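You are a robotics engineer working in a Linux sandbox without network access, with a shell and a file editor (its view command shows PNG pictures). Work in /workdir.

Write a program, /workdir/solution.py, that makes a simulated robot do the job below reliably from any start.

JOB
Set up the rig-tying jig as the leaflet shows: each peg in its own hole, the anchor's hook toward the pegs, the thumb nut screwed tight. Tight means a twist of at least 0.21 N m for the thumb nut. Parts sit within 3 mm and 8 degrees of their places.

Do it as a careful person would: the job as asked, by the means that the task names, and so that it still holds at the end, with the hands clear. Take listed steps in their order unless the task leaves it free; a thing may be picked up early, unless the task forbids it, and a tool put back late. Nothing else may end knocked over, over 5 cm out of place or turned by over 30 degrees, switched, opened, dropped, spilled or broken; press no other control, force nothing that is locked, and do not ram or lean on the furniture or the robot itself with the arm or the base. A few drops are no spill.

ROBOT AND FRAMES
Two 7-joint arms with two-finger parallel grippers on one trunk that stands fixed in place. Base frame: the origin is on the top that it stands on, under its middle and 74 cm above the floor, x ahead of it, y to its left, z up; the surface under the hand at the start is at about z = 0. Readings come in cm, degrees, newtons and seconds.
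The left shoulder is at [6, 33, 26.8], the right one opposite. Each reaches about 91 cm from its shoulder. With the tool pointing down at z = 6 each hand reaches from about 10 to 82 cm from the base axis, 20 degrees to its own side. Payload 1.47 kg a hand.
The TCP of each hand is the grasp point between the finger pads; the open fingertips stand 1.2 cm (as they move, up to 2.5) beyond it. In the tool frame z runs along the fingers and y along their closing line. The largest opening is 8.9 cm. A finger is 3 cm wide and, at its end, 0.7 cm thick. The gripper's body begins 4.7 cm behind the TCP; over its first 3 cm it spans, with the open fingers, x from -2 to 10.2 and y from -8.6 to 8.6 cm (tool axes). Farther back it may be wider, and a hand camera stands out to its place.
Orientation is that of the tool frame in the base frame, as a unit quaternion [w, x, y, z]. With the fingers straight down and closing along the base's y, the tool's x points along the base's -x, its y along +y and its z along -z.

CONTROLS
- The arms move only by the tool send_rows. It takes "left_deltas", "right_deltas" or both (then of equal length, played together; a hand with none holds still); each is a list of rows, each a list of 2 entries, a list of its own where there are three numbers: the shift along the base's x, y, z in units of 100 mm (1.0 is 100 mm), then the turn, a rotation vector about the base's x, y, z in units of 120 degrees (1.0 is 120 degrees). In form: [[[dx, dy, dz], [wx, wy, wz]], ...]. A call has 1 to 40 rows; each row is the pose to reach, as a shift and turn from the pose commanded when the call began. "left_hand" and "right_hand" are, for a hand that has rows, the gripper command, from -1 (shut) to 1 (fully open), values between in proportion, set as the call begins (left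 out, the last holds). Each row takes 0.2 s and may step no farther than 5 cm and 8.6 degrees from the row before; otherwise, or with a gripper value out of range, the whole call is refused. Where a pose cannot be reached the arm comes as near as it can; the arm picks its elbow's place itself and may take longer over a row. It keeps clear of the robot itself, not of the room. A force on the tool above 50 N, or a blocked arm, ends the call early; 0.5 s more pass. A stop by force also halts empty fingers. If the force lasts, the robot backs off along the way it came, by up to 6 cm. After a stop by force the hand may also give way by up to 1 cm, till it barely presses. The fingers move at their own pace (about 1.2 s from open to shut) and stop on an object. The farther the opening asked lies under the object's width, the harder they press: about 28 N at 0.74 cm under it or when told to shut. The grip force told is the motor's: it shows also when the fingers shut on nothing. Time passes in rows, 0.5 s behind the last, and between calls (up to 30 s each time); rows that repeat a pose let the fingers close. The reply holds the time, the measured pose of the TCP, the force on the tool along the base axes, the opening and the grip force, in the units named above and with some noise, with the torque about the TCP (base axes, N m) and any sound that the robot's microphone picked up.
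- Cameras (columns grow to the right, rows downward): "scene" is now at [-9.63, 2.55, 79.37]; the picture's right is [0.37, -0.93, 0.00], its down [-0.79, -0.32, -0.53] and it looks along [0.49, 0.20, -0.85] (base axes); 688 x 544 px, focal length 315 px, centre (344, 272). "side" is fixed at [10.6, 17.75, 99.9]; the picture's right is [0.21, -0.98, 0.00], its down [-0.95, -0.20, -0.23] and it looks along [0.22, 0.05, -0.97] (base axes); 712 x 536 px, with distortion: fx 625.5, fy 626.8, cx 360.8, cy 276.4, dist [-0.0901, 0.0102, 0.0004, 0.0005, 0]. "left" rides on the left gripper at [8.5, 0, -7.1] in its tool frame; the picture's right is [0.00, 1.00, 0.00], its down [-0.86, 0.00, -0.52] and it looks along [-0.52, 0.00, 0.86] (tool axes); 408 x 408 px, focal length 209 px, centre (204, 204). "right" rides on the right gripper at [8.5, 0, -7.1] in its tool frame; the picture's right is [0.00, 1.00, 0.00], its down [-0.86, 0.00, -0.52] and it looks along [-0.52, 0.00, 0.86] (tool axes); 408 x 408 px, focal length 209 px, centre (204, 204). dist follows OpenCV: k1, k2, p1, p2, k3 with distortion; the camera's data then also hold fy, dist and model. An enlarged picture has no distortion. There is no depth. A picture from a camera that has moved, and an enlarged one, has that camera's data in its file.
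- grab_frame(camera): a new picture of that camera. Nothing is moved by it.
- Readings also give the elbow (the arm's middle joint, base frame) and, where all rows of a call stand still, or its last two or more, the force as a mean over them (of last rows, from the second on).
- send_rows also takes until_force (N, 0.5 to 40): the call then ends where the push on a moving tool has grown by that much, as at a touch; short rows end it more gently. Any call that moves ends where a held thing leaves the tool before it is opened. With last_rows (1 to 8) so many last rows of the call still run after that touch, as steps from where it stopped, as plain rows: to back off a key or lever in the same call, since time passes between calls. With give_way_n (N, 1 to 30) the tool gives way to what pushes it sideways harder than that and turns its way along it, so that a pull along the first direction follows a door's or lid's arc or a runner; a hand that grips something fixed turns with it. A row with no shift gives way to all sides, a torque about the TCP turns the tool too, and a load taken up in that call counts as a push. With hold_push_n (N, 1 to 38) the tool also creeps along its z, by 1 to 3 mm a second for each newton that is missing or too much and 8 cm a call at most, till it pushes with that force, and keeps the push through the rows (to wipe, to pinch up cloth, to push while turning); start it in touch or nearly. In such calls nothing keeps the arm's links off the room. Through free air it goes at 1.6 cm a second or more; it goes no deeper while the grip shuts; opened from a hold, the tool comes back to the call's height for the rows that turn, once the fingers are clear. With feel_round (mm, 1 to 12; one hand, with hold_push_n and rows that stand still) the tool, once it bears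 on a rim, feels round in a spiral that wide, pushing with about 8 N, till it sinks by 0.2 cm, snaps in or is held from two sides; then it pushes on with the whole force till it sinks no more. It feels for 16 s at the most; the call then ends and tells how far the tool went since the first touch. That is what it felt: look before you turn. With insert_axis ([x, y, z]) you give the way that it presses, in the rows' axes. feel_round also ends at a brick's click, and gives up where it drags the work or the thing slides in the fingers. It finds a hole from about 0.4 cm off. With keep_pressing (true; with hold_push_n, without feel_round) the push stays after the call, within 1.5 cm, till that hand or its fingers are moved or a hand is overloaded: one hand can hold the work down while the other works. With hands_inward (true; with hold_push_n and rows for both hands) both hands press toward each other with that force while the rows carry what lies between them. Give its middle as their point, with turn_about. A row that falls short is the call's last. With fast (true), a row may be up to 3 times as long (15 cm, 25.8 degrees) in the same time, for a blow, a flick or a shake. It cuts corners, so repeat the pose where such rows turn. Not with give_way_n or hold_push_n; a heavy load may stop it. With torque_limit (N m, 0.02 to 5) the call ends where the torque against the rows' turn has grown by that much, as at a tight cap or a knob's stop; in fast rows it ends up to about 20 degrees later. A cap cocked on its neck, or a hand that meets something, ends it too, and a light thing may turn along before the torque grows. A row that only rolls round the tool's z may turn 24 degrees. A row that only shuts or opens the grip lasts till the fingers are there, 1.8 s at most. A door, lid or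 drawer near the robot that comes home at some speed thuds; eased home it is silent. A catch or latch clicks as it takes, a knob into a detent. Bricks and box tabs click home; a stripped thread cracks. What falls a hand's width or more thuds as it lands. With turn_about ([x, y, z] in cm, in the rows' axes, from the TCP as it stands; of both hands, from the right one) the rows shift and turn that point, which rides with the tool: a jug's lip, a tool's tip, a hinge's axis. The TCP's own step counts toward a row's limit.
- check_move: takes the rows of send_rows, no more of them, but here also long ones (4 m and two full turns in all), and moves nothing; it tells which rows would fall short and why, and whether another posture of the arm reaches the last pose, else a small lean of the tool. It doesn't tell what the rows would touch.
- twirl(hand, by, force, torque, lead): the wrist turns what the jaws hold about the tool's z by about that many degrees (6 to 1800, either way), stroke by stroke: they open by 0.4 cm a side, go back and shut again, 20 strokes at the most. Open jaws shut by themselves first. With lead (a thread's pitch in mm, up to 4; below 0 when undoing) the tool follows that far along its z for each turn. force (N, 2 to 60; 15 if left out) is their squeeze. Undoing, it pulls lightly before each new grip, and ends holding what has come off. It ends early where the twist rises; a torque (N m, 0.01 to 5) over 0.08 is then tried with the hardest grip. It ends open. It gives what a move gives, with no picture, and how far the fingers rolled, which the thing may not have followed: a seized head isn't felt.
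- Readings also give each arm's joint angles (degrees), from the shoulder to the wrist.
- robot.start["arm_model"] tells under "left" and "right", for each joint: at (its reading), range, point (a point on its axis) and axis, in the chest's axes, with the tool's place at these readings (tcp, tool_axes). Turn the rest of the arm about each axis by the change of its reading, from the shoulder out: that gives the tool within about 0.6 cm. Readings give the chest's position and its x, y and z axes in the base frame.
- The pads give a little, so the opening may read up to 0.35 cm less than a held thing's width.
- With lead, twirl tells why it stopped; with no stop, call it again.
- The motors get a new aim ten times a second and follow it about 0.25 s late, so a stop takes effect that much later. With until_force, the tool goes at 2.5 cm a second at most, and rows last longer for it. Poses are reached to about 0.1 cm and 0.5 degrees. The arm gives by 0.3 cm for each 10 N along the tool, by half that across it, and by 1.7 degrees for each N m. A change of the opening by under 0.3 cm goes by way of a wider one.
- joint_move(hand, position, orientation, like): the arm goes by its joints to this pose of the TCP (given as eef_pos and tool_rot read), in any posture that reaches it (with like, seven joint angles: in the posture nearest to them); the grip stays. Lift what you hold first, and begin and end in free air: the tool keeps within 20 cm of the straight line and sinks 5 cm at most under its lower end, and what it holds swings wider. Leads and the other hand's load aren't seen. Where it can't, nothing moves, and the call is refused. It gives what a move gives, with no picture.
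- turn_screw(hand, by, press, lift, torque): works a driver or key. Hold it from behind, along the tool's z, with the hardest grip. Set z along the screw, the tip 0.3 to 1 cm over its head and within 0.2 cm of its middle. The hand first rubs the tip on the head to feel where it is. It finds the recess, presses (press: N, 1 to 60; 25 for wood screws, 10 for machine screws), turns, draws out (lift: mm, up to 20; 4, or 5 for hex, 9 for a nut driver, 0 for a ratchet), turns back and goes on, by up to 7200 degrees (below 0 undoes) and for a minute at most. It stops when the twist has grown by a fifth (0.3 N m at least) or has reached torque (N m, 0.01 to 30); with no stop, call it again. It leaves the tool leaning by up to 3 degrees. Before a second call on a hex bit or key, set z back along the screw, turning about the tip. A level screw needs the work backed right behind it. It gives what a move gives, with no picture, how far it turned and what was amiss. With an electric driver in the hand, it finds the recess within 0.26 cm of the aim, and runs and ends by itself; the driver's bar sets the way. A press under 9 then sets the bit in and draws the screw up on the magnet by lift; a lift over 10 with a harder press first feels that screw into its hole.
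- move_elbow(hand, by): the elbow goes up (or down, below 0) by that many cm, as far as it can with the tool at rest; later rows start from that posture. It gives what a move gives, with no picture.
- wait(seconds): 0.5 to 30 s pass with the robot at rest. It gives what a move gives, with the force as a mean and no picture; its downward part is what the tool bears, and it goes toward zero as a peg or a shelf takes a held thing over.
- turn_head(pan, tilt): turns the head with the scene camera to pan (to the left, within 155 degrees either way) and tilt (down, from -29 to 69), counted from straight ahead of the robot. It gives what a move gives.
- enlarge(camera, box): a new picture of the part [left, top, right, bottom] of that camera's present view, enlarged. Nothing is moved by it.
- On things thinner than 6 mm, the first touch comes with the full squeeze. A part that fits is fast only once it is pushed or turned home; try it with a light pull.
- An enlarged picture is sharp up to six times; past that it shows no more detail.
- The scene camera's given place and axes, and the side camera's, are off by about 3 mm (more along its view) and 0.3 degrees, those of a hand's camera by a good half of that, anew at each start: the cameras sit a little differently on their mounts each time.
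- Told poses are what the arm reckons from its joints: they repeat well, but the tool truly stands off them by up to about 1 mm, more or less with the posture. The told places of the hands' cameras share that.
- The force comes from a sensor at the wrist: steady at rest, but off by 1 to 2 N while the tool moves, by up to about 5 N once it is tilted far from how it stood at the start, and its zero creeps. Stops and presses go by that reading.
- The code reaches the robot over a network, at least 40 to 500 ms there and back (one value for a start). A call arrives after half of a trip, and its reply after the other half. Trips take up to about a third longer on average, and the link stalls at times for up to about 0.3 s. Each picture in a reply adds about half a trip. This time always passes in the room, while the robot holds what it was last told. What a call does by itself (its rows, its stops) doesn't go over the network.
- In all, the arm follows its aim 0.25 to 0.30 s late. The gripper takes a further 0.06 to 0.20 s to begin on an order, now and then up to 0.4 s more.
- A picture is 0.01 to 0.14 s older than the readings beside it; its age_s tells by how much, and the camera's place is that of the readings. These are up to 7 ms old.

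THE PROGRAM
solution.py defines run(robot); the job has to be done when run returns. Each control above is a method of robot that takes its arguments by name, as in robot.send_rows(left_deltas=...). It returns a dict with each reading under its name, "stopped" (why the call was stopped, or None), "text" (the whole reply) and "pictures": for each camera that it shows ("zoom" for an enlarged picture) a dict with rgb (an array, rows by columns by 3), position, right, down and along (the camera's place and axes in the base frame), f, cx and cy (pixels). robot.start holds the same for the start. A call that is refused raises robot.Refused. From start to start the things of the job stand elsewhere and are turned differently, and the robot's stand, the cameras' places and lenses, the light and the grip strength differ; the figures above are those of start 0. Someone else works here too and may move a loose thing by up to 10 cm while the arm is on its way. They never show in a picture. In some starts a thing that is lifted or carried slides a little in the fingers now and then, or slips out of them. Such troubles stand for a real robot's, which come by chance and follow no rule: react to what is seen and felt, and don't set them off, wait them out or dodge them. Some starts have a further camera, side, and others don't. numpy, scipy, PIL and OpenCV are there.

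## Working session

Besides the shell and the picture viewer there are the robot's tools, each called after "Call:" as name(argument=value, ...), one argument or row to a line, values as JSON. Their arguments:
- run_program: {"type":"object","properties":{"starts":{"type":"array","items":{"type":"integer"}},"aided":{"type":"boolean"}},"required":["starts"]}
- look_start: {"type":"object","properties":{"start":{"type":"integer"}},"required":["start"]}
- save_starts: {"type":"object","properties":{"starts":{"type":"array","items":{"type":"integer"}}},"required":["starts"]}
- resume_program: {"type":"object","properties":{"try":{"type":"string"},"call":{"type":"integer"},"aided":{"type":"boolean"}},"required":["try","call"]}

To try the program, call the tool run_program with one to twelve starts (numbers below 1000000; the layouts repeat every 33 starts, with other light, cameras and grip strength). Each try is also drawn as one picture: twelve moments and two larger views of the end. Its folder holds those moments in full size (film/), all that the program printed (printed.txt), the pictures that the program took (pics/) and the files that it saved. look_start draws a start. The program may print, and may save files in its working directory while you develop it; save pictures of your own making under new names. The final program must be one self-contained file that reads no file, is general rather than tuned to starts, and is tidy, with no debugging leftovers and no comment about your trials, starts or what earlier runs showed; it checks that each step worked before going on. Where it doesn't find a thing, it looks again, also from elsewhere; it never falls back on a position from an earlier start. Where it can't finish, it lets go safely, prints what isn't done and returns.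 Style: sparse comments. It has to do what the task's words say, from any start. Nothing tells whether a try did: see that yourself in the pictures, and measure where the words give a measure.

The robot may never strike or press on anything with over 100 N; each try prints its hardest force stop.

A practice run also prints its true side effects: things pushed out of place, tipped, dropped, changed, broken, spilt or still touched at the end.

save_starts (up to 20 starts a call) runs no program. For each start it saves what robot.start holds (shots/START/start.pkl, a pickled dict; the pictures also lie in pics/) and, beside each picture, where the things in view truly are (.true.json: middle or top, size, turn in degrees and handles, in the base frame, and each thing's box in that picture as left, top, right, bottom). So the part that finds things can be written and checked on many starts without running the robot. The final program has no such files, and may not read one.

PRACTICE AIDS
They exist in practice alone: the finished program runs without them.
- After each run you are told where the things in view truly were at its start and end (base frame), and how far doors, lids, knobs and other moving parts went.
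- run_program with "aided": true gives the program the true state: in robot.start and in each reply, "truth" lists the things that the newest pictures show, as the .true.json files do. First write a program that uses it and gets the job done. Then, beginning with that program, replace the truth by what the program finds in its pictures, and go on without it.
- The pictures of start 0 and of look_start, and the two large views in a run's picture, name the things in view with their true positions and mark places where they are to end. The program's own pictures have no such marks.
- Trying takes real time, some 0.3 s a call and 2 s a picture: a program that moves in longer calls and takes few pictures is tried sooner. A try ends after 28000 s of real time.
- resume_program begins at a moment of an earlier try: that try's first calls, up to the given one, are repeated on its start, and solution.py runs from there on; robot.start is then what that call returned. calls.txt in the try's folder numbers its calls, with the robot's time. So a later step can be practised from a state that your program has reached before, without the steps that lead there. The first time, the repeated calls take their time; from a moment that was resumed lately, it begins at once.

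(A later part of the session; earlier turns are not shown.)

```bash
cd /workdir && cat src/f_plan.py
```

```text
# ---------------------------------------------------------------- planning grips

STEEPEST = 66.0
SHUT = SimpleNamespace(width=0.0, opening=0.0)


def tilt_of(poses):
    return angle_between(poses[..., :3, 2], -Z)


def load_of(kind, grip):
    return np.append(carry(grip, kind.middle), kind.radius)[None]


def lowest_of(tools, width):
    """Height of the lowest point of the hand."""
    group = hand_points(width)
    return (tools[:, 2, :3] @ group[:, :3].T - group[:, 3]).min(1) + tools[:, 2, 3]


@cache
def grips(kind):
    """Ways to hold a part: its pose in the tool frame, the width held, the opening to come with and a cost."""
    found = []
    depths = [depth for depth in (1.5, 1.2, 0.8, 0.5, 0.35, 0.15) if depth <= kind.depth and (depth > 0.3 or kind.flat)]
    for (point, axis, width, cost), sense in itertools.product(kind.pinches, (1, -1)):
        if sense < 0 and len(kind.twins) > 1 and not axis[2]:
            continue
        facing = -X if axis[2] else -Z
        for pitch in range(0, 360, 360 if kind.round and axis[2] else 180 if kind.flat else 15):
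            pinch = turn(Y, pitch) @ inverse(frame(point, facing, np.cross(sense * axis, facing)))
            for aside, depth, play in itertools.product((0, 0.35, -0.35, 0.7, -0.7, 1, -1), depths, (1.6, 0.7)):
                inset = min(depth, 1.6 - abs(aside))
                weak = 1.5 * (1 - inset / kind.depth) + 0.5 * (1 / inset - 1 / kind.depth) + 0.4 * abs(aside) + 2.5 * (play < 1)
                found.append(SimpleNamespace(pose=shift(aside, 0, finger_tip(width) - depth) @ pinch, aside=aside,
                                             width=width, opening=width + play, cost=cost + weak))
    return found


class Planner:
    """Chooses the hand, the grip and the way a part is set down."""

    def __init__(self, rig, bench):
        self.rig, self.bench = rig, bench
        self.shunned = []

    def hand_costs(self, part, tools, grip, placing, slack=0.0):
        """Cost of having the hand at these poses round the part; infinite where it would touch something."""
        tilt = tilt_of(tools)
        usable = (tilt < STEEPEST + 30 * slack) & (np.abs(tools[:, 2, 1]) < 0.5)
        cost = np.where(usable, tilt / 25 + 4 * np.abs(tools[:, 2, 1]), np.inf)
        if usable.any():
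            shut, raised = hand_points(grip.width), shift(z=part.kind.flat * (0.7 if placing else 0.15))
            group = carry_balls(raised @ tools[usable], np.vstack([shut[:31], shut[38:69], hand_points(grip.opening)]))
            under = solid_gap(group, self.bench.supports(0.12), 0.5)
            beside = solid_gap(group, self.bench.things(part) + self.rig.posts, 1.5)
            tight = 1.5 * (1.5 - beside) ** 2 + 2 * np.maximum(0.25 - under, 0)
            cost[usable] += np.where((under > 0.06 - slack) & (beside > 0.22 - slack), tight, np.inf)
        return cost

    def is_clear(self, part, tool, grip, placing, slack=0.0):
        return self.hand_costs(part, tool[None], grip, placing, slack + 0.07)[0] < np.inf

    def reach(self, hand, tool, load, near):
        """The posture above a tool pose from which the hand can go straight down to it."""
        if any(used == hand and (apart(pose, tool) < [2, 20]).all() for used, pose in self.shunned):
            return None
        above = self.rig.hover(hand, tool, load)
        low, low_cost = self.rig.postures(hand, tool, near)
        high, high_cost = self.rig.postures(hand, above, near) if len(low) else (low, low_cost)
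        step = np.abs(high[:, None] - low).max(-1)
        cost = ((high_cost[:, None] + low_cost) / 2 + np.where(step < 40, step / 100, np.inf)).min(1, initial=np.inf)
        if cost.min(initial=np.inf) == np.inf:
            return None
        return SimpleNamespace(tool=tool, above=above, joints=high[cost.argmin()], cost=cost.min())

    def placing(self, hand, part, grip, goal, near):
        """The best of a goal's poses for a part that is held so."""
        tools = goal.poses @ inverse(grip.pose)
        cost, best = np.full(len(tools), np.inf), None
        free = lowest_of(tools, grip.width) > goal.floor
        cost[free] = self.hand_costs(part, tools[free], grip, placing=True) + goal.costs[free]
        cost[free] += 6 * hidden(carry(tools[free], 2 * Z), carry(tools[free], LENS), self.bench.things(part))
        for tried, i in enumerate(np.argsort(cost)[:60]):
            if cost[i] >= (best.cost if best else np.inf) or (best and tried > 20):
                break
            way = self.reach(hand, tools[i], load_of(part.kind, grip.pose), near)
            if way and (not best or way.cost + cost[i] < best.cost):
                best = SimpleNamespace(**{**vars(way), "cost": way.cost + cost[i], "target": goal.poses[i]})
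        return best

    def picking(self, part, goal, slack=0.0):
        """The best way to take a part so that it can be brought to the goal; the cheapest options are worked out first."""
        kind, rig, queue, options = part.kind, self.rig, [], []
        poses = (frame(part.pose[:3, 3], part.pose[:3, 2], [0.01, 0, 1]) if kind.round else part.pose) @ kind.twins
        order = np.argsort(goal.costs)
        samples = order[np.unique(goal.poses[order, 2].round(2), axis=0, return_index=True)[1]]
        for grip in grips(kind):
            tools, ends = poses @ inverse(grip.pose), goal.poses[samples] @ inverse(grip.pose)
            tools = tools[(np.abs(tools[:, 2, 1]) < 0.5) & (tilt_of(tools) < STEEPEST)]
            free = (tilt_of(ends) < goal.steepest) & (np.abs(ends[:, 2, 1]) < 0.5) & (lowest_of(ends, grip.width) > goal.floor)
            if free.any() and len(tools) and not (grip.aside and goal.steepest < 10):
                least = (tilt_of(ends) / 25 + goal.costs[samples])[free].min()
                heapq.heappush(queue, (grip.cost + least + tilt_of(tools).min() / 25, len(options), "", 0))
                options.append((grip, tools, least, {}))
        best, failures = None, Counter()
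        while queue and (not best or queue[0][0] < best.cost):
            price, number, hand, twin = heapq.heappop(queue)
            grip, tools, least, places = options[number]
            if not hand:
                prices = self.hand_costs(part, tools, grip, False, slack) + grip.cost + least
                for hand, twin in itertools.product(HANDS, np.flatnonzero(prices < np.inf)):
                    heapq.heappush(queue, (prices[twin] + rig.is_parked(hand), number, hand, twin))
                continue
            attitude = hand, *np.round(5 * tools[twin][:3, 1:3].ravel())
            if failures[attitude] >= 6 or places.get(hand, True) is None:
                continue
            near = EASY if rig.is_parked(hand) else rig.joints(hand)
            way = self.reach(hand, tools[twin], load_of(kind, grip.pose), near)
            if not way or (best and price + way.cost > best.cost):
                failures[attitude] += 3 if way else 1
                continue
            if hand not in places:
                places[hand] = self.placing(hand, part, grip, goal, way.joints)
            if places[hand]:
                failures[attitude] += 3
                cost = price - least + way.cost + places[hand].cost
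                if not best or cost < best.cost:
                    best = SimpleNamespace(**{**vars(way), "cost": cost}, hand=hand, grip=grip, goal=goal, slack=slack,
                                           place=places[hand])
        return best

    def taking(self, part, seat):
        """A grip that serves the seat; else one that serves to set the part down, if need be with little room."""
        return (seat and self.picking(part, self.seating(seat)) or self.picking(part, self.stopover(part))
                or self.picking(part, self.stopover(part), slack=0.1))

    def free_spots(self, part):
        """Open places on the mat that both hands reach."""
        grid = np.array(list(itertools.product(np.arange(-30.0, 31, 1.5), np.arange(-7.0, 18, 1.5), [MAT_TOP + 0.9])))
        spots = carry(self.bench.jig, grid)
        solids = self.bench.supports()[2:] + self.bench.things(part)
        room = np.min([distance(solid, spots) for solid in solids], 0)
        spans = np.array([np.linalg.norm(spots - arm.shoulder, axis=1) for arm in self.rig.arms.values()])
        merit = np.minimum(room, 7) - 0.3 * np.maximum(spans.max(0) - 66, 0) - 0.5 * np.maximum(38 - spans.min(0), 0)
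        merit -= 0.01 * spans.max(0)
        chosen = []
        while len(chosen) < 3 and (room > part.kind.radius + 0.5).any():
            chosen.append(spots[np.where(room > part.kind.radius + 0.5, merit, -np.inf).argmax()])
            room[np.linalg.norm(spots - chosen[-1], axis=1) < 8] = 0
        return chosen

    def stopover(self, part):
        """The poses in which a part may be set down to be taken anew; those nearer to upright cost less."""
        kind, targets, costs = part.kind, [], []
        is_peg, spots = kind in PEGS.values(), self.free_spots(part)
        if not spots:
            raise Trouble("there is no free place on the mat")
        for rest in [rest for rest in kind.rests if rest is not ON_HOOK]:
            turns = turn(Z, np.arange(0, 360, 20)) @ rest
            if rest is UPRIGHT or rest is OVER:
                cost = np.full(len(turns), 30.0 if rest is OVER else 4.0 * (is_peg and part.pose[2, 2] < 0.8))
            else:
                turns = np.vstack([turns, turns @ turn(Z, 180)]) if len(kind.twins) > 1 else turns
                cost = 2 * np.maximum(turns[:, :3, 2] @ self.bench.jig[:3, 1], 0) + (0 if is_peg else 10 if rest is ON_BACK else 13)
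            for spot, above in itertools.product(spots, (0, 0.25, 0.5)):
                poses = turns.copy()
                poses[:, :3, 3] = spot - poses[:, :3, :3] @ kind.middle
                poses[:, 2, 3] += MAT_TOP + above - kind.lowest(poses)
                targets.append(poses)
                costs.append(cost + 7 * above ** 2)
        return SimpleNamespace(poses=np.vstack(targets), costs=np.concatenate(costs), steepest=STEEPEST, seat=None,
                               floor=MAT_TOP + 0.06 - 0.6 * kind.flat)

    def seating(self, seat):
        """Washers and the nut are put in with the hand straight down; so is a square tenon that would not go in."""
        kind = seat.kind
        steepest = 5 if kind is NUT or kind.flat else 20 if seat.misses and not kind.round else STEEPEST
        return SimpleNamespace(poses=self.bench.jig @ seat.pose @ kind.twins, costs=np.zeros(len(kind.twins)),
                               steepest=steepest, seat=seat, floor=PLATE_TOP + 0.06 - 0.6 * kind.flat)

    def ways_out(self, part):
        """Shifts that would bring a part more into the open, the best first."""
        bench, ways = self.bench, []
        rim, middle = carry(part.pose, part.kind.edge), where(part)
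        walls = [solid for solid in bench.supports() if solid.pose[2, 3] + solid.half[2] > rim[:, 2].min() + 0.3]
        walls += bench.things(part)
        for angle, length in itertools.product(range(0, 360, 15), (2.0, 3.5, 6.0, 9.0)):
            ahead = (bench.jig @ turn(Z, angle))[:3, 0]
            path = rim + np.linspace(0, length * ahead, 7)[:, None]
            gaps = np.min([distance(solid, path) for solid in walls], 0)
            room = np.minimum(gaps, 3).mean(1) + np.min([distance(post, path).mean(1) / 2 for post in self.rig.posts], 0).clip(max=4)
            level = (bench.height(middle + np.linspace(0, (length + 1) * ahead, 9)) == bench.height(middle)).all()
            if level and gaps.min() > min(gaps[0].min(), 0.2) - 0.3 and room[-1] > room[0] + 0.15:
                ways.append((0.1 * length - room[-1], *length * ahead))
        return [np.array(way[1:]) for way in sorted(ways)]

    def pushing(self, part):
        """A way to push a part into the open with the shut fingertips."""
        rim, rig = carry(part.pose, part.kind.edge), self.rig
        low, high = rim[:, 2].min(), rim[:, 2].max()
        leans = [np.eye(4)] + [turn(axis, tilt) for axis in turn(Z, np.arange(0, 360, 45))[:, :3, 0] for tilt in (22, 45)]
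        attitudes = np.array([lean @ turn(Z, yaw) @ DOWN for lean in leans for yaw in range(0, 360, 45)])
        heights = (0.08,) if part.kind.flat else (0.25, 0.7)
        for way, above, offset in itertools.product(self.ways_out(part), heights, (0, 0.5, -0.5)):
            ahead, aside = unit(way), np.cross(Z, unit(way))
            tools = turn(Z, heading(way)) @ attitudes
            tools[:, 2, 3] = low + above - lowest_of(tools, 0.0)
            group = carry_balls(tools, hand_points(0.0))
            front = np.where(group[..., 2] - group[..., 3] < high + 0.2, group[..., :3] @ ahead + group[..., 3], -99)
            tools[:, :3, 3] += np.outer((rim @ ahead).min() - 0.4 - front.max(1), ahead)
            tools[:, :3, 3] += np.outer((where(part) - carry(tools, finger_tip(0.0) * Z)) @ aside + offset, aside)
            cost = 2 * np.abs(tools[:, :3, 0] @ ahead)
            for share in np.linspace(0, 1, 5):
                free = cost < np.inf
                cost[free] += self.hand_costs(part, shift(*share * way) @ tools[free], SHUT, placing=False) / 5
            plans = []
            for i, hand in itertools.product(np.argsort(cost)[:min(12, np.sum(cost < np.inf))], HANDS):
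                plan = self.reach(hand, tools[i], NO_LOAD, EASY)
                if plan and len(rig.postures(hand, shift(*way) @ tools[i], plan.joints)[0]):
                    plans.append(SimpleNamespace(**{**vars(plan), "cost": plan.cost + cost[i]}, hand=hand, way=way))
            if plans:
                return min(plans, key=lambda plan: plan.cost)
        return None
```

```bash
cd /workdir && cat src/g_eyes.py
```

```text
# ---------------------------------------------------------------- looking

def blocked(points, eye, group, margin):
    """Which points have one of the balls between them and the eye."""
    way = (eye - points)[:, None]
    offset = group[:, :3] - points[:, None]
    share = np.clip(np.sum(offset * way, -1) / np.sum(way * way, -1), 0, 1)
    miss = np.linalg.norm(offset - share[..., None] * way, axis=-1) - group[:, 3]
    return ((miss < margin) & (np.linalg.norm(group[:, :3] - eye, axis=1) > 14)).any(1)


class Eyes:
    """Takes pictures and keeps the bench up to date with them."""

    def __init__(self, rig, bench):
        self.rig, self.bench = rig, bench
        self.full = {camera: View.of(rig.now["pictures"][camera]) for camera in ("scene", *HANDS)}
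        self.lens = {hand: inverse(rig.pose(hand)) @ self.full[hand].pose for hand in HANDS}
        self.mounts = {camera: np.eye(4) for camera in self.full}
        self.phantoms = []

    def camera(self, hand, tool):
        view = copy.copy(self.full[hand])
        view.pose = tool @ self.lens[hand]
        return view

    def zoom(self, camera, corner, size):
        corner = np.clip(corner, 0, self.full[camera].size - size)
        reply = self.rig.call("enlarge", camera=camera, box=[int(edge) for edge in (*corner, *(corner + size))])
        return View.of(reply["pictures"]["zoom"], self.mounts[camera])

    def look(self, hand, point, reach):
        """An enlarged picture from the hand of what lies within reach of a point."""
        view = self.camera(hand, self.rig.pose(hand))
        half = int(np.clip(1.1 * reach * view.scale(point), view.size.min() / 12, view.size.min() / 2))
        return self.zoom(hand, view.pixels(point).astype(int) - half, 2 * half)

    def mosaic(self, points, times=5):
        """Enlarged pictures from the head of the region round these points, joined into one."""
        full = self.full["scene"]
        pixels = full.pixels(points)
        low, high = np.maximum(pixels.min(0), 0).astype(int), np.minimum(pixels.max(0), full.size).astype(int)
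        size, tile = tuple((high - low) * times), full.size // times
        whole = View(np.zeros((*size[::-1], 3), np.uint8), full.pose @ self.mounts["scene"], full.focal * times,
                     (full.centre + 0.5 - low) * times - 0.5, np.zeros(size[::-1], np.uint8))
        hull = cv2.convexHull(pixels.astype(np.float32))
        for corner in itertools.product(*map(range, low, high, tile - 2)):
            if cv2.intersectConvexConvex(hull, np.float32(corner + tile * [[0, 0], [1, 0], [1, 1], [0, 1]]))[0] > 60:
                piece = self.zoom("scene", np.array(corner) - 1, tile)
                warp = whole.lens @ inverse(piece.lens)
                there = cv2.warpPerspective(piece.valid, warp, size, flags=cv2.INTER_NEAREST) > 0
                whole.rgb[there] = cv2.warpPerspective(piece.rgb, warp, size, borderMode=cv2.BORDER_REPLICATE)[there]
                whole.valid[there] = 1
        return whole

    def region(self, xs, ys, zs):
        return carry(self.bench.jig, list(itertools.product(xs, ys, zs)))

    def fingers(self, hand):
        opening = self.rig.opening(hand)
        solids = [box((3.3, 1.5, 6), (0, side * (opening / 2 + 0.78), finger_tip(opening) - 2.97)) for side in (1, -1)]
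        return moved(solids + [box((5.8, 12, 4), (0, 0, -6.6))], self.rig.pose(hand))

    def find_jig(self):
        for pan, tilt in ((0, 60), (35, 55), (-35, 55), (0, 45)):
            self.rig.call("turn_head", pan=pan, tilt=tilt)
            self.rig.call("wait", seconds=0.5)
            self.full["scene"] = View.of(self.rig.call("grab_frame", camera="scene")["pictures"]["scene"])
            try:
                self.bench.jig = glimpse_jig(self.full["scene"])
                view = self.mosaic(self.region((-21, 21), (-9, 9), (2, 5)), 3)
                seen = [fit_jig(view, self.bench.jig @ turn(Z, yaw), 2.5, np.arange(-4, 4.1, 0.5)) for yaw in (0, 180)]
            except Trouble:
                continue
            pose, share = max(seen, key=lambda fitted: fitted[1])
            if share > 0.55:
                self.bench.jig = frame(pose[:3, 3] * [1, 1, 0], Z, pose[:3, 0])
                return view
        raise Trouble("the jig was not found")

    def calibrate_hand(self, hand):
        """Looks at the jig from three sides, turning only the wrist."""
        rig, ways = self.rig, []
        for x, yaw in itertools.product((-6, 0, 6), range(0, 360, 15)):
            tool = self.bench.jig @ shift(x, 0, 14) @ turn(Z, yaw) @ DOWN
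            way = rig.roomy_posture(hand, tool, EASY * [1, 1, 1, 1, 1, 1, 0] - [0, 0, 0, 0, 0, 0, 120])
            if way and way.joints[6] < -100:
                ways.append((way.cost + abs(x) / 30, tool, way.joints))
        if not ways:
            raise Trouble(f"the {hand} hand does not reach over the jig")
        _, tool, joints = min(ways, key=lambda way: way[0])
        sense = np.sign(rig.arms[hand].axis[6] @ rig.arms[hand].tool[:3, 2])
        views, covers = [], []
        for roll in (0, 120, 240):
            if not rig.go(hand, tool @ turn(Z, sense * roll), joints + [0, 0, 0, 0, 0, 0, roll]):
                raise Trouble(f"the {hand} hand does not get over the jig")
            rig.set_opening(hand, FULL_OPENING)
            views.append(self.look(hand, tool[:3, 3] - 11 * Z, 9))
            covers.append(self.fingers(hand))
        self.mounts[hand], jig = calibrate(views, covers, self.bench.jig, [0.2] * 6, [1, 1, 0.02, 0.1, 0.1, 2])
        self.bench.jig = frame(jig[:3, 3] * [1, 1, 0], Z, jig[:3, 0])

    def calibrate_head(self, view):
        self.mounts["scene"], _ = calibrate([view], [()], self.bench.jig, [0.35] * 6, [0.02] * 3 + [0.05] * 3)

    def viewpoint(self, point, distance_to, cells, leans):
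        """The hand and pose from which most of the cells round a point are seen."""
        rig, options = self.rig, []
        for hand, yaw, lean in itertools.product(HANDS, range(0, 360, 30), leans):
            tool = turn(Z, yaw) @ DOWN @ turn(Y, lean)
            lens = tool @ self.lens[hand]
            tool[:3, 3] = point - distance_to * unit(lens[:3, :3] @ [0, -0.28, 1]) - lens[:3, 3]
            tool = rig.hover(hand, tool)
            way = rig.roomy_posture(hand, tool, EASY if rig.is_parked(hand) else rig.joints(hand))
            if way and solid_gap(carry_balls(tool, HAND_BALLS), self.bench.room()) > 1.5:
                view = self.camera(hand, tool)
                body = np.vstack([MAST, rig.parked[other_hand(hand)], *rig.arms[hand].body(way.joints)[:7]])
                seen = (np.abs(view.pixels(cells) / view.size - [0.5, 0.35]) < 0.24).all(1) & ~blocked(cells, view.eye, body, 1.0)
                merit = np.log(seen.sum() + 0.1) - 0.15 * way.cost - 0.3 * rig.is_parked(hand)
                options.append(SimpleNamespace(merit=merit, hand=hand, tool=tool, joints=way.joints, seen=seen))
        return max(options, key=lambda option: option.merit, default=None)

    def visit(self, point, distance_to, cells=None, leans=(20, 0, -15)):
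        """Brings an open hand to where its camera sees a point."""
        for _ in range(4):
            viewpoint = self.viewpoint(point, distance_to, point[None] if cells is None else cells, leans)
            if viewpoint and self.rig.go(viewpoint.hand, viewpoint.tool, viewpoint.joints):
                self.rig.set_opening(viewpoint.hand, FULL_OPENING)
                return viewpoint
            distance_to, leans = distance_to + 3, (20, 0, -15, -30)
        raise Trouble("no hand gets to where it would see that place")

    def wide_look(self, hand):
        size = self.full[hand].size
        return self.zoom(hand, (size * [0.2, 0.05]).astype(int), (size * 0.6).astype(int))

    def read_leaflet(self):
        plan = read_plan(self.mosaic(self.region((-2, 25), (22, 30), (0, 12))))
        plan = plan or read_plan(self.mosaic(self.region((-35, 35), (20, 42), (0, 28))))
        for point in self.region((14, 0, -14), [26], [5]):
            with suppress(Trouble):
                plan = plan or read_plan(self.wide_look(self.visit(point, 26).hand))
        if not plan:
            raise Trouble("the leaflet could not be read")
        return plan

    def spot(self, view, cover=()):
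        """Adds the loose parts that a view shows to those known, as many of each kind as are needed."""
        bench, body = self.bench, self.rig.body()
        found, cues = list(bench.loose), {}
        wanted = {seat.kind: None for seat in bench.seats if not seat.filled}
        for kind in wanted:
            for paint in [paint for paint in kind.faces if paint not in ("green", "white")]:
                cues[paint] = seeds(view, bench, paint) if paint not in cues else cues[paint]
                points = view.on_level(cues[paint], 2.0)
                for pixel in cues[paint][~blocked(points, view.eye, body, -0.7)][:14]:
                    sure = [part for part in found if part.edges > 0.7 and part.paint > 0.6 and part.kind is kind]
                    if any(np.linalg.norm(view.pixels(where(part)) - pixel) < part.kind.radius * view.scale(where(part)) for part in sure):
                        continue
                    try:
                        found.append(identify(view, bench, kind, pixel, 2.2, cover))
                    except Trouble:
                        continue
        bench.loose, fixed = [], bench.fitted() + [SimpleNamespace(kind=Shape([SPINDLE]), pose=bench.jig)]
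        for part in sorted(filter(plausible, found), key=lambda part: -part.score):
            doubted = sum(kind is part.kind and np.linalg.norm(point - where(part)) < 2 for kind, point in self.phantoms)
            clear = not any(overlap(part, other) for other in bench.loose + ([] if part.seat else fixed))
            if clear and bench.missing(part.kind) > 0 and doubted < 2:
                bench.loose.append(part)

    def search(self, kinds):
        """Looks over the table from the head, then with a hand wherever needed, till no part of these kinds is missing."""
        rig, bench = self.rig, self.bench
        rig.park_both()
        view = self.mosaic(self.region((-50, 50), (-27, 22), (0, 4)))
        cells = self.region(np.arange(-48, 49, 3), np.arange(-27, 21, 3), [1.5])
        cells = cells[np.linalg.norm(cells[:, None] - rig.body()[:, :3], axis=-1).min(1) > 8]
        unseen = blocked(cells, view.eye, rig.body(), 1.5) | ~view.shows(view.pixels(cells))
        bench.loose = [part for part in bench.loose if blocked(where(part)[None], view.eye, rig.body(), 1.5)[0]]
        self.spot(view)
        likely = np.exp(-np.maximum(distance(moved([BOARD], bench.jig)[0], cells) - 4, 0) / 3)
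        for unseen in (unseen & (likely > 0.05), likely > 0.01):
            while unseen.any() and any(bench.missing(kind) > 0 for kind in kinds):
                crowd = np.exp(-np.sum((cells[:, None] - cells) ** 2, -1) / 120) @ (unseen * likely)
                point = cells[(crowd * unseen).argmax()]
                with suppress(Trouble):
                    viewpoint = self.visit(point, 28, cells[unseen])
                    unseen[unseen] = ~viewpoint.seen
                    self.spot(self.wide_look(viewpoint.hand), self.fingers(viewpoint.hand))
                unseen &= np.linalg.norm(cells - point, axis=1) > 4

    def refresh(self, hand, part):
        """Looks closely at a loose part; where it has gone, looks round for it."""
        kind, before = part.kind, where(part)
        view, cover = self.look(hand, before, kind.radius + 2), self.fingers(hand)
        if part.seat:
            seen = self.check_seat(view, part.seat, cover)
        else:
            seen = identify(view, self.bench, kind, view.pixels(before), 1.5, cover)
        if plausible(seen):
            vars(part).update(vars(seen), pose=kind.nearest(seen.pose, part.pose), close=True)
            return
        self.doubt(part)
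        self.spot(self.look(hand, before, 13), cover)
        raise Trouble(f"the {kind.name} is not where it was")

    def doubt(self, part):
        self.bench.forget(part)
        self.phantoms.append((part.kind, where(part)))

    def jig_here(self, view, cover):
        """The jig's pose as the hand's camera has it in this posture."""
        jig = self.bench.jig
        cover = cover + [solid for part in self.bench.fitted() for solid in moved(part.kind.solids, part.pose)]
        point = carry(inverse(jig), view.on_level(view.centre, PLATE_TOP))
        pose = fit(view, JIG, jig, staying(jig, point, np.eye(3), [0.15, 0.15, 0.08, 0.05, 0.05, 0.2]), cover)
        return pose if match(view, JIG, pose, 0.1, cover).share > 0.5 else jig

    def check_seat(self, view, seat, cover):
        """Sees whether a seat's part sits in it; the sighting tells how high it stands above its place."""
        kind = seat.kind
        pose = self.jig_here(view, cover + moved(kind.solids, self.bench.jig @ seat.pose)) @ seat.pose
        cover = cover + moved([PLATE], pose @ inverse(seat.pose))
        near, found = close_up(view, kind, carry(pose, kind.middle)), []
        yaws = [0] if kind.round else range(0, 360 // len(kind.twins), 90)
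        for lift, yaw in itertools.product(np.arange(0, seat.entry - seat.pose[2, 3] + 0.3, 0.45), yaws):
            start = pose @ shift(z=lift) @ turn(Z, yaw)
            upright = staying(start, 0 * Z, np.eye(3), [0.05, 0.05, 0.5, 1, 1, 3])
            found.append(judge(near, kind, fit(near, kind, start, upright, cover), cover))
        seen = max(found, key=lambda sighting: sighting.score)
        seen.seat, seen.lift = seat, seen.pose[2, 3] - pose[2, 3]
        seen.home = plausible(seen) and seen.lift < 0.3 and likeness(kind, seen.pose, pose) < 7
        return seen


def overlap(part, other):
    return min(distance(solid, carry(part.pose, part.kind.edge[::3] * 0.7 + part.kind.middle * 0.3)).min()
               for solid in moved(other.kind.solids, other.pose)) < 0
```

```bash
cd /workdir && cat src/h_job.py
```

```text
# ---------------------------------------------------------------- the job

TRIES = 12
ABOVE_ENTRY, WASHER_DROP, NUT_REST = 0.7, 0.6, 0.8
TWIST = 1.45 * TIGHT


class Job:
    """Brings the parts to their seats one by one, checking each step."""

    def __init__(self, robot):
        self.bench = Bench()
        self.rig = Rig(robot, self.bench)
        self.eyes = Eyes(self.rig, self.bench)
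        self.planner = Planner(self.rig, self.bench)
        self.hold = None

    def prepare(self):
        eyes = self.eyes
        self.rig.park_both()
        view = eyes.find_jig()
        for hand in HANDS:
            try:
                eyes.calibrate_hand(hand)
            except Trouble as trouble:
                print(f"The {hand} camera keeps its given place: {trouble}.")
        eyes.calibrate_head(view)
        self.rig.park_both()
        self.bench.seats = seats(eyes.read_leaflet())

    def approach(self, part, seat):
        """Brings an open hand over a part; gives the plan as a close look corrects it, or None if there is no grip."""
        rig, planner, eyes = self.rig, self.planner, self.eyes
        for _ in range(10):
            plan = planner.taking(part, seat)
            if not plan and part.close:
                return None
            if not plan:
                eyes.refresh(eyes.visit(where(part), 20).hand, part)
            elif rig.go(plan.hand, plan.above, plan.joints):
                rig.set_opening(plan.hand, max(plan.grip.opening, plan.grip.width + 1.6))
                before = part.pose
                eyes.refresh(plan.hand, part)
                tool = part.pose @ inverse(before) @ plan.tool
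                if (apart(tool, plan.tool) < [1.0, 6]).all() and planner.is_clear(part, tool, plan.grip, False, plan.slack):
                    if rig.opening(plan.hand) > plan.grip.opening + 0.3:
                        rig.set_opening(plan.hand, plan.grip.opening)
                    if rig.can_slide(plan.hand, tool):
                        plan.tool = tool
                        return plan
                    planner.shunned.append((plan.hand, plan.tool))
        raise Trouble(f"no grip on the {part.kind.name} held up at a close look")

    def push(self, part):
        """Pushes a part out of a tight place with the fingertips."""
        rig, plan = self.rig, self.planner.pushing(part)
        if not plan:
            self.forgive()
            self.bench.forget(part)
            raise Trouble(f"the {part.kind.name} can't be taken where it lies")
        hand, end = plan.hand, shift(*plan.way) @ plan.tool
        self.planner.shunned.append((hand, plan.tool))
        if not rig.go(hand, plan.above, plan.joints):
            raise Trouble(f"the hand did not get behind the {part.kind.name}")
        rig.set_opening(hand, 0.1)
        if not rig.can_slide(hand, plan.tool, end) or not rig.slide(hand, plan.tool, step=0.35, until_force=5):
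            raise Trouble(f"the fingers did not get behind the {part.kind.name}")
        rig.slide(hand, end, step=0.15, until_force=8)
        part.pose, part.close = shift(*(rig.pose(hand) - plan.tool)[:3, 3] * [0.9, 0.9, 0]) @ part.pose, False
        rig.slide(hand, shift(*-0.3 * unit(plan.way)) @ rig.pose(hand))
        self.eyes.refresh(self.eyes.visit(where(part), 20).hand, part)

    def make_room(self, part):
        """Sets aside a loose part that may be in the fingers' way, or else pushes the part itself into the open."""
        for other in self.bench.loose:
            plan = other is not part and np.linalg.norm(where(other) - where(part)) < 6.5 and self.approach(other, None)
            if plan:
                self.take(other, plan)
                return self.set_down()
        self.push(part)

    def take(self, part, plan):
        rig, hand, kind, grip = self.rig, plan.hand, part.kind, copy.copy(plan.grip)
        rig.settle(hand, shift(z=rig.pose(hand)[2, 3] - plan.tool[2, 3]) @ plan.tool, 1)
        rig.slide(hand, plan.tool, step=0.35, until_force=6)
        if apart(rig.pose(hand), plan.tool)[0] > 0.4:
            self.planner.shunned.append((hand, plan.tool))
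            raise Trouble(f"the fingers met something on their way to the {kind.name}")
        if grip.cost > 1:
            rig.settle(hand, plan.tool, 2)
        rig.set_opening(hand, grip.width - kind.squeeze)
        if not rig.squeezing(hand):
            self.eyes.doubt(part)
        if not rig.squeezing(hand) or not -0.55 < rig.opening(hand) - grip.width < 0.35:
            rig.set_opening(hand, max(grip.opening, rig.opening(hand) + 0.7))
            self.planner.shunned.append((hand, plan.tool))
            raise Trouble(f"the fingers did not close well on the {kind.name}")
        grip.pose = inverse(rig.pose(hand)) @ plan.tool @ grip.pose
        grip.pose[1, 3] = plan.grip.pose[1, 3]
        self.hold = SimpleNamespace(hand=hand, part=part, kind=kind, grip=grip)
        self.bench.forget(part)
        if not kind.flat:
            self.inspect(lifted=False)
        if kind is NUT and distance(SPINDLE, carry(inverse(self.bench.jig), where(part))) < 0.5:
            self.unscrew(hand)
        rig.rise(hand)
        self.inspect()

    def held_pose(self):
        return self.rig.pose(self.hold.hand) @ self.hold.grip.pose

    def inspect(self, lifted=True):
        """Sees how the part sits in the fingers; tells whether it showed clearly."""
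        hold, rig = self.hold, self.rig
        if not rig.squeezing(hold.hand):
            raise Trouble(f"the {hold.kind.name} slipped out of the fingers")
        view = self.eyes.look(hold.hand, carry(self.held_pose(), hold.kind.middle), hold.kind.radius + 1.5)
        cover = self.eyes.fingers(hold.hand) + self.bench.things()
        rig.load[hold.hand] = load_of(hold.kind, hold.grip.pose)
        try:
            seen = in_hand(view, hold.kind, rig.pose(hold.hand), hold.grip.pose, cover, lifted)
        except Trouble:
            return False
        if seen.edges > 0.4 and (not lifted or (apart(seen.pose, self.held_pose()) > [0.15, 1.5]).any()):
            hold.grip.pose = inverse(rig.pose(hold.hand)) @ seen.pose
        return seen.edges > 0.4

    def carry_to(self, goal):
        """Brings the held part over the best of a goal's poses and gives that one."""
        hold, rig, planner = self.hold, self.rig, self.planner
        for _ in range(8):
            way = planner.placing(hold.hand, hold.part, hold.grip, goal, rig.joints(hold.hand))
            if not way:
                break
            if rig.go(hold.hand, way.above, way.joints):
                self.inspect()
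                tool = way.target @ inverse(hold.grip.pose)
                if (apart(tool, way.tool) < [1.0, 5]).all() and planner.is_clear(hold.part, tool, hold.grip, placing=True):
                    if rig.can_slide(hold.hand, tool):
                        return way.target
                    planner.shunned.append((hold.hand, way.tool))
        raise Trouble(f"the {hold.kind.name} can't be put there as it is held")

    def let_go(self):
        hold, self.hold = self.hold, None
        self.rig.load[hold.hand] = NO_LOAD
        self.rig.set_opening(hold.hand, hold.grip.opening)
        self.rig.rise(hold.hand)

    def set_down(self):
        """Puts the held part gently on a free place of the mat."""
        hold, rig = self.hold, self.rig
        target = self.carry_to(self.planner.stopover(hold.part))
        tool = target @ inverse(hold.grip.pose)
        rig.slide(hold.hand, shift(z=1.0) @ tool, step=0.5, until_force=6)
        rig.slide(hold.hand, shift(z=-0.5) @ tool, step=0.06, until_force=3)
        vars(hold.part).update(pose=shift(z=MAT_TOP - hold.kind.lowest(target)) @ target, close=False, seat=None)
        self.bench.loose.append(hold.part)
        self.let_go()

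    def aim(self, seat):
        """Holds the part just over its seat, by sight; gives the height of its foot when it is home."""
        hold, rig, eyes = self.hold, self.rig, self.eyes
        jig, raised = self.bench.jig, seat.pose @ shift(z=seat.entry - seat.pose[2, 3] + ABOVE_ENTRY)

        def tool():
            return hold.kind.nearest(jig @ raised, self.held_pose()) @ inverse(hold.grip.pose)

        for _ in range(3):
            rig.slide(hold.hand, tool(), step=0.5, until_force=6)
            if not self.inspect():
                raise Trouble(f"the {hold.kind.name} does not sit in the fingers as it should")
            cover = eyes.fingers(hold.hand) + moved(hold.kind.solids, self.held_pose())
            jig = eyes.jig_here(eyes.look(hold.hand, carry(jig, raised[:3, 3]), 8), cover)
            if (apart(rig.pose(hold.hand), tool()) < [0.5, 3]).all():
                break
        rig.settle(hold.hand, tool(), 4)
        return (jig @ seat.pose)[2, 3]

    def insert(self, seat):
        """Lowers the held part into its seat, feeling for the hole if it meets the rim."""
        hold, rig = self.hold, self.rig
        rest = WASHER_DROP if hold.kind.flat else NUT_REST if hold.kind is NUT else 0.0
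        beyond, push = (0.0, 4) if hold.kind.flat else (0.5, 9)

        def to_go():
            return self.held_pose()[2, 3] - home - rest

        def lower(force):
            rig.slide(hold.hand, shift(z=-to_go() - beyond) @ rig.pose(hold.hand), step=0.1, until_force=force)

        for _ in range(3):
            home = self.aim(seat)
            lower(0.7 * push)
            if to_go() > (0.4 if hold.kind.flat else 0.15):
                rig.stay(hold.hand, hold_push_n=push, feel_round=4, insert_axis=[0, 0, -1])
                if to_go() > 0.15:
                    lower(push + 1)
            if to_go() < (0.2 if hold.kind is NUT else 0.4):
                return
            clear = max(seat.entry + ABOVE_ENTRY - self.held_pose()[2, 3], 0.3)
            rig.slide(hold.hand, shift(z=clear) @ rig.pose(hold.hand), step=0.3)
        seat.misses += 1
        raise Trouble(f"the {hold.kind.name} did not go into its place")

    def screw(self, seat):
        """Turns the nut down; tells whether the twist rose to where it is tight."""
        rig, hand, tip = self.rig, self.hold.hand, finger_tip(self.hold.grip.width)
        tips = carry(rig.pose(hand), tip * Z) * [1, 1, 0] + (seat.pose[2, 3] + 0.65) * Z
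        rig.load[hand] = NO_LOAD
        for angle in (360, *[1440] * 5):
            stopped = rig.call("twirl", hand=hand, by=angle, lead=THREAD_LEAD, torque=TWIST)["stopped"]
            if "torque asked" in (stopped or ""):
                return True
            rig.slide(hand, frame(tips + tip * Z, -Z, rig.pose(hand)[:3, 0]), step=0.1, until_force=6)
        return False

    def unscrew(self, hand):
        for _ in range(6):
            self.rig.call("twirl", hand=hand, by=-1440, lead=-THREAD_LEAD, torque=2 * TWIST)
            if self.rig.squeezing(hand):
                return
        raise Trouble("the thumb nut did not come off")

    def confirm(self, hand, seat):
        """Looks whether a seat's part is home; one that sits there wrongly counts as loose."""
        eyes = self.eyes
        view = eyes.look(hand, carry(self.bench.jig @ seat.pose, seat.kind.middle), seat.kind.radius + 3.5)
        seat.filled = False
        seen = eyes.check_seat(view, seat, eyes.fingers(hand))
        seat.filled = bool(seen.home and seat.tight)
        if not seat.filled and plausible(seen):
            self.bench.loose.append(seen)

    def look_at(self, seat):
        point = carry(self.bench.jig @ seat.pose, seat.kind.middle)
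        self.confirm(self.eyes.visit(point, 18, leans=(-12,)).hand, seat)

    def fill(self, seat, attempt):
        """One attempt to bring a part to its seat, or at least to where it can be taken better."""
        bench, kind = self.bench, seat.kind
        if attempt and not any(part.kind is kind for part in bench.loose):
            self.look_at(seat)
        if seat.filled:
            return
        if not any(part.kind is kind for part in bench.loose):
            self.eyes.search([kind] if attempt else [other.kind for other in bench.seats])
        parts = [part for part in bench.loose if part.kind is kind]
        if not parts:
            self.eyes.phantoms.clear()
            raise Trouble(f"the {kind.name} was not found")
        part = min(parts, key=lambda part: np.linalg.norm(where(part) - carry(bench.jig, seat.pose[:3, 3])) - 50 * part.pose[2, 2])
        plan = self.approach(part, seat)
        if not plan:
            return self.make_room(part)
        self.take(part, plan)
        if not plan.goal.seat:
            return self.set_down()
        self.carry_to(plan.goal)
        self.insert(seat)
        if kind is NUT:
            seat.tight = self.screw(seat)
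        self.let_go()
        self.confirm(plan.hand, seat)

    def forgive(self):
        """Lets the poses that failed be tried again."""
        self.planner.shunned.clear()
        self.rig.refused = {hand: [] for hand in HANDS}

    def recover(self):
        """Leaves both hands empty and over the work."""
        rig, hold = self.rig, self.hold
        for _ in range(2):
            try:
                if self.hold and rig.squeezing(hold.hand):
                    rig.rise(hold.hand)
                    self.set_down()
            except Trouble:
                self.forgive()
        while self.hold and rig.squeezing(hold.hand) and rig.slide(
                hold.hand, shift(z=-8) @ rig.pose(hold.hand), step=0.25, until_force=4):
            pass
        if self.hold:
            self.let_go()
        for hand in HANDS:
            rig.rise(hand)

    def complete(self, seat):
        for attempt in range(TRIES):
            try:
                self.fill(seat, attempt)
            except Trouble as trouble:
                print(f"Trying again: {trouble}.")
                with suppress(Trouble):
                    self.recover()
            if seat.filled:
                return self.forgive()
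        raise Trouble(f"the {seat.kind.name} could not be fitted")

    def work(self):
        self.prepare()
        for _ in range(3):
            for seat in self.bench.seats:
                if not seat.filled:
                    self.complete(seat)
            for seat in self.bench.seats:
                if seat.entry == PLATE_TOP or seat.kind is NUT:
                    self.look_at(seat)
            if all(seat.filled for seat in self.bench.seats):
                return
        raise Trouble("not all parts stayed in their places")


def run(robot):
    job = Job(robot)
    try:
        job.work()
        print("The jig is set up.")
    except Trouble as trouble:
        left = ", ".join(seat.kind.name for seat in job.bench.seats if not seat.filled)
        print(f"Stopped because {trouble}. Not done: {left or ('the last check' if job.bench.seats else 'the whole jig')}.")
    try:
        job.recover()
        job.rig.park_both()
    except Trouble as trouble:
        print(f"The hands could not be parked: {trouble}.")
```

```bash
cd /workdir && cat t_seat.py && cat t_why.py && cat t_r3.py && cat sl.sh lg.sh dbg.py
```

```text
exec(open('/workdir/pl.py').read())
import collections
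bench=Bench(); rig=Rig(R,bench); eyes=Eyes(rig,bench); res=collections.defaultdict(list)
fs=sorted(glob.glob('/workdir/runs/020*/k*seat.pkl')+glob.glob('/workdir/runs/014*/k*seat.pkl'))[int(sys.argv[1])::2]
for f in fs:
    d=kload(f); k=d['kind']
    if k not in (ANCHOR,GUIDE,NUT,*PEGS.values()): continue
    bench.jig=d['jig']; bench.seats=seats(PEGPLAN); seat=min(bench.seats,key=lambda s:np.abs(s.pose-d['seat']).sum())
    for s in bench.seats[:bench.seats.index(seat)] if False else bench.seats:
        t=truth_of(d,s.kind,bench.jig@s.pose); s.filled=s is not seat and t is not None and np.linalg.norm(centre(s.kind,bench.jig@s.pose)-t['centre'])<.4
    t=truth_of(d,k,bench.jig@seat.pose); home=t is not None and np.linalg.norm(centre(k,bench.jig@seat.pose)-t['centre'])<.4
    try: r=eyes.check_seat(d['view'],seat,d['cover'])
    except Trouble as e: print(f,e); continue
    if home: res[k.name.split()[-1]].append((r.lift,r.edges,r.paint,r.score))
    if bool(r.home)!=home or (home and (r.edges<.58 or r.lift>.2)) or (not home and r.edges>.4): print(f[14:],k.name,'true',home,'said',r.home,'lift %.2f e %.2f p %.2f sc %.1f'%(r.lift,r.edges,r.paint,r.score))
for k,v in res.items(): v=np.array(v); print(k,len(v),'min',v.min(0),'mean',v.mean(0),'max',v.max(0))
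exec(open('/workdir/pl.py').read())
def chain(pl,bench,part,verbose=True):
    seat=[s for s in bench.seats if s.kind is part.kind][0]; out=[]; t0=time.time()
    for step in range(4):
        plan=pl.taking(part,seat)
        if not plan:
            d=pl.pushing(part)
            if not d: out.append('NONE'); break
            out.append('push %s t%.0f %s'%(d.hand,tilt_of(d.tool),d.way)); part.pose=shift(*d.way)@part.pose; continue
        g=pl.rig.robot_gap(plan.hand,pl.rig.arms[plan.hand].body(plan.joints),pl.rig.parked[other_hand(plan.hand)])
        out.append('SLACK '*bool(plan.slack)+'%s c%.1f t%.0f>%.0f w%.1f/%.1f a%.1f d%.2f g%.1f %s'%(plan.hand[0],plan.cost,tilt_of(plan.tool),tilt_of(plan.place.tool),plan.grip.width,plan.grip.opening,plan.grip.aside,finger_tip(plan.grip.width)-min([carry(plan.grip.pose,p[0]) for p in part.kind.pinches if p[2]==plan.grip.width],key=lambda q:abs(q[0]-plan.grip.aside))[2],g,'SEAT' if plan.goal.seat else 'z%.0f+%.2f'%(plan.place.target[2,2],part.kind.lowest(plan.place.target)-1.2)))
        if plan.goal.seat: break
        part.pose=shift(z=1.2-part.kind.lowest(plan.place.target))@plan.place.target
    return ' | '.join(out)+' %.0fs'%(time.time()-t0)
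if __name__=='__main__':
  for a in sys.argv[1:]:
    run,x,y=a.split(','); bench,rig,eyes,pl=world(run); part=nearest_part(bench,float(x),float(y))
    bench.loose=[p for p in bench.loose if p is part or part.kind is ANCHOR or p.kind not in (ANCHOR,GUIDE)]
    if 'ALONE' in os.environ: bench.loose=[part]
    print(run,part.kind.name,where(part),chain(pl,bench,part),flush=True)
import sys
exec(open('/workdir/kl.py').read())
run=sys.argv[1]; lo,hi=map(int,sys.argv[2:4])
for f in sorted(glob.glob(f'/workdir/runs/{run}/k*ref.pkl')):
    if not lo<=int(f.split('/')[-1][1:4])<=hi: continue
    d=kload(f); b=Bench(); b.jig=d['jig']; k=d['kind']; t0=time.time()
    r=identify(d['view'],b,k,d['pixel'],1.5,d['cover']); t=truth_of(d,k,r.pose)
    print(d['n'],k.name,'tilt %.0f yaw %.0f'%(angle_between(r.pose[:3,2],Z),heading(r.pose[:3,2])),'sc %.1f e %.2f p %.2f'%(r.score,r.edges,r.paint),'ERR',centre(k,r.pose)-t['centre'],t['tilt'],t['yaw'],'%.1fs'%(time.time()-t0))
#!/bin/bash
# summary of runs
for d in "$@"; do echo "== $d $(tail -1 runs/$d/log.txt | cut -c1-60)"; grep "PRINT\|SOUND\|CANT\|DRAG\|Error\|stopover l\|stopover r\|home False\|   from" runs/$d/log.txt | grep -v "jig is set" | sed 's/ \+/ /g; s/PRINT Trying again: //' | cut -c1-${W:-170}; done
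#!/bin/bash
# lg.sh RUN from to
awk -v a=$2 -v b=$3 '$1>=a && $1<=b' runs/$1/log.txt | grep -v "jig_here\|^.\{11\}    [a-z ]* at \[" | sed 's/ \+/ /g; s/stopped: stopped in //; s/ hand)//; s/the force on the tool changed/F/' | cut -c1-${W:-175}
import time, pickle, traceback
np.set_printoptions(precision=2, suppress=True, linewidth=170)
NAMES = {'hook anchor': ANCHOR, 'line guide': GUIDE, 'felt pad': FELT, 'brake disc': DISC, 'leader spool': SPOOL, 'thumb nut': NUT, 'red peg': PEGS['red'], 'blue peg': PEGS['blue'], 'yellow peg': PEGS['yellow']}
D = SimpleNamespace(log=None, rig=None, n=0, calls=0, truth=[], job=None)
def log(*a):
    if D.log is None: D.log = open('log.txt', 'w')
    D.log.write('%4d %5.0f ' % (D.calls, D.rig.now['t'] if D.rig else 0) + ' '.join(str(x) for x in a) + '\n'); D.log.flush()
_print = print
def print(*a): _print(*a); log('PRINT', *a)
def centre(kind, pose): return carry(pose, kind.middle + [0.65 * (kind is ANCHOR), 0, 0])
def err(kind, pose):
    c = [t for t in D.truth if NAMES.get(t['name']) is kind and 'size' in t]
    own = 'at %s tilt %.0f yaw %.0f' % (centre(kind, pose), angle_between(pose[:3, 2], Z), heading(pose[:3, 0]))
    if not c: return own
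    t = min(c, key=lambda t: np.linalg.norm(centre(kind, pose) - t['centre']))
    return own + ' ERR %s (tilt %s yaw %s)' % (centre(kind, pose) - t['centre'], t['tilt'], t['yaw'])
def snap(tag, view, kind, pose, cover=()):
    D.n += 1
    try:
        reach = kind.radius + 1.2
        v = view.around(carry(pose, kind.middle), reach, 120 / reach); im = (255 * (v.rgb / 255.) ** .75).astype('u1')
        _, p, n, l = kind.outline(pose, v, cover)
        for q in p[l > 0.02]: cv2.circle(im, (int(q[0] * 8), int(q[1] * 8)), 5, (0, 255, 255), -1, cv2.LINE_AA, 3)
        cv2.imwrite('s%03d_%s.jpg' % (D.n, tag), im[..., ::-1])
    except Exception as e: log('snapfail', e)
    return '#%d' % D.n
def keep(tag, view, **more):
    pickle.dump(dict(png=cv2.imencode('.jpg', view.rgb, [cv2.IMWRITE_JPEG_QUALITY, 97])[1], pose=view.pose, focal=view.focal, centre=view.centre, valid=np.packbits(view.valid), jig=D.job.bench.jig, truth=D.truth, **more), open('k%03d_%s.pkl' % (D.n, tag), 'wb'))
def sc(s): return 'sc %.1f e %.2f p %.2f' % (s.score, s.edges, s.paint)
_call = Rig.call
def call(self, name, **a):
    D.rig = self; D.calls += 1
    try: r = _call(self, name, **a)
    except Trouble as e:
        log('TROUBLE in', name, e)
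        if name == 'joint_move':
            h = a['hand']; q = np.array(a['like']); log('   from', self.joints(h).round(), self.pose(h)[:3, 3].round(), 'to', q.round(), np.round(a['position']), 'gaps', self.gaps(h, np.linspace(self.joints(h), q, 5))[:, 0].round(1), 'open', self.opening(h))
        raise
    D.text = r.get('text', '')
    for l in D.text.split('\n'):
        if 'thud' in l or 'crack' in l: log('SOUND', l)
    if r.get('truth') and 'pictures' in r and r['pictures']: D.truth = r['truth']
    opts = {k: v for k, v in a.items() if k in ('until_force', 'hold_push_n', 'by')}
    if r.get('stopped') or 'hold_push_n' in a or name == 'twirl':
        h = a.get('hand') or ('left' if 'left_deltas' in a else 'right')
        log('  ', name, opts, 'stopped:', str(r.get('stopped'))[:60], 'pos', np.array(r.get(h + '_eef_pos')), 'F', np.array(r.get(h + '_ft_force')), [l for l in r['text'].split('\n') if l.startswith(('fingers rolled', 'sound', 'felt', 'since', 'heard', 'twist'))])
        if name == 'twirl' or 'hold_push_n' in a: open('texts.txt', 'a').write(r['text'] + '\n\n')
    return r
Rig.call = call
def hook(owner, name, after):
    old = getattr(owner, name) if owner else globals()[name]
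    def new(*a, **k):
        t0 = time.process_time(); r = old(*a, **k); D.dt = time.process_time() - t0; after(r, *a, **k); return r
    setattr(owner, name, new) if owner else globals().__setitem__(name, new)
def a_identify(r, view, bench, kind, pixel, reach=1.5, cover=()):
    if reach < 2: log('  refresh', kind.name, err(kind, r.pose), sc(r), snap('ref', view, kind, r.pose, cover)); keep('ref', view, kind=kind.name, pixel=pixel, cover=cover)
hook(None, 'identify', a_identify)
def a_in_hand(r, view, kind, tool, grip, cover, lifted):
    g = inverse(tool) @ r.pose
    log('  in_hand' if lifted else '  closed', kind.name, 'moved', carry(g, kind.middle) - carry(grip, kind.middle), turn_between(grip, g).round(1), err(kind, r.pose), sc(r), snap('hand', view, kind, r.pose, cover)); keep('hand', view, kind=kind.name, tool=tool, grip=grip, cover=cover, lifted=lifted)
hook(None, 'in_hand', a_in_hand)
def a_check(r, self, view, seat, cover):
    log('  check', seat.kind.name, 'home', r.home, 'lift %.2f' % r.lift, err(seat.kind, r.pose), sc(r), snap('seat', view, seat.kind, r.pose, cover)); keep('seat', view, kind=seat.kind.name, seat=seat.pose, cover=cover)
hook(Eyes, 'check_seat', a_check)
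hook(Eyes, 'jig_here', lambda r, self, view, cover: log('   jig_here', (lambda p: carry(r, p) - carry(self.bench.jig, p))(carry(inverse(self.bench.jig), view.on_level(view.centre, PLATE_TOP))), 'same' * (r is self.bench.jig)))
hook(Eyes, 'calibrate_hand', lambda r, self, hand: log('cal', hand, self.mounts[hand][:3, 3], turn_between(np.eye(4), self.mounts[hand]), 'jig', self.bench.jig[:3, 3], '%.2f' % heading(self.bench.jig[:3, 0])))
def a_spot(r, self, view, cover=()):
    D.n += 1; log('spot %.1fs #%d' % (D.dt, D.n), 'eye', view.eye, 'missing', [k.name for k in {s.kind for s in self.bench.seats} if self.bench.missing(k) > 0]); keep('spot', view, cover=cover)
    for p in self.bench.loose:
        if not hasattr(p, 'told'): p.told = 1; log('   ', p.kind.name, err(p.kind, p.pose), sc(p))
hook(Eyes, 'spot', a_spot)
def a_pick(r, self, part, goal, slack=0):
    g = r and self.rig.robot_gap(r.hand, self.rig.arms[r.hand].body(r.joints), self.rig.parked[other_hand(r.hand)])
    log(' plan %.0fs' % D.dt, part.kind.name, 'stopover' * (not goal.seat), 'SLACK' * bool(slack), r and '%s cost %.1f tilt %.0f -> %.0f w %.1f/%.1f aside %.2f gc %.1f gap %.1f tcp %s z%.0f' % (r.hand, r.cost, tilt_of(r.tool), tilt_of(r.place.tool), r.grip.width, r.grip.opening, r.grip.aside, r.grip.cost, g, r.tool[:3, 3], r.place.target[2, 2]))
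hook(Planner, 'picking', a_pick)
hook(Planner, 'pushing', lambda r, self, part: log(' DRAG %.0fs' % D.dt, r and (r.hand, r.way, r.tool[:3, 3], tilt_of(r.tool))))
hook(Rig, 'can_slide', lambda r, self, hand, pose, *f: r or log(' CANT SLIDE', hand, pose[:3, 3], self.joints(hand), self.gaps(hand, self.joints(hand)), D.text[:200]))
hook(Job, 'take', lambda r, self, part, plan: log('  taken, opening', self.rig.opening(plan.hand), 'force', self.rig.now[plan.hand + '_finger_force']))
hook(Job, 'insert', lambda r, self, seat: log('  inserted lift %.2f' % (self.held_pose()[2, 3] - seat.pose[2, 3])))
_slide = Rig.slide
def slide(self, hand, pose, step=2.0, **o):
    before = self.pose(hand); r = _slide(self, hand, pose, step, **o)
    open('slides.txt', 'a').write('%s step %.2f %s way %s miss %s %s\n' % (hand, step, o, pose[:3, 3] - before[:3, 3], self.pose(hand)[:3, 3] - pose[:3, 3], turn_between(pose, self.pose(hand)))); return r
Rig.slide = slide
_fill = Job.fill
def fill(self, seat, attempt): log('FILL', seat.kind.name, attempt); return _fill(self, seat, attempt)
Job.fill = fill
_init = Job.__init__
def init(self, robot): D.job = self; _init(self, robot)
Job.__init__ = init
_run = run
def run(robot):
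    try: _run(robot)
    except Exception: log(traceback.format_exc()); raise
    log('END')
```

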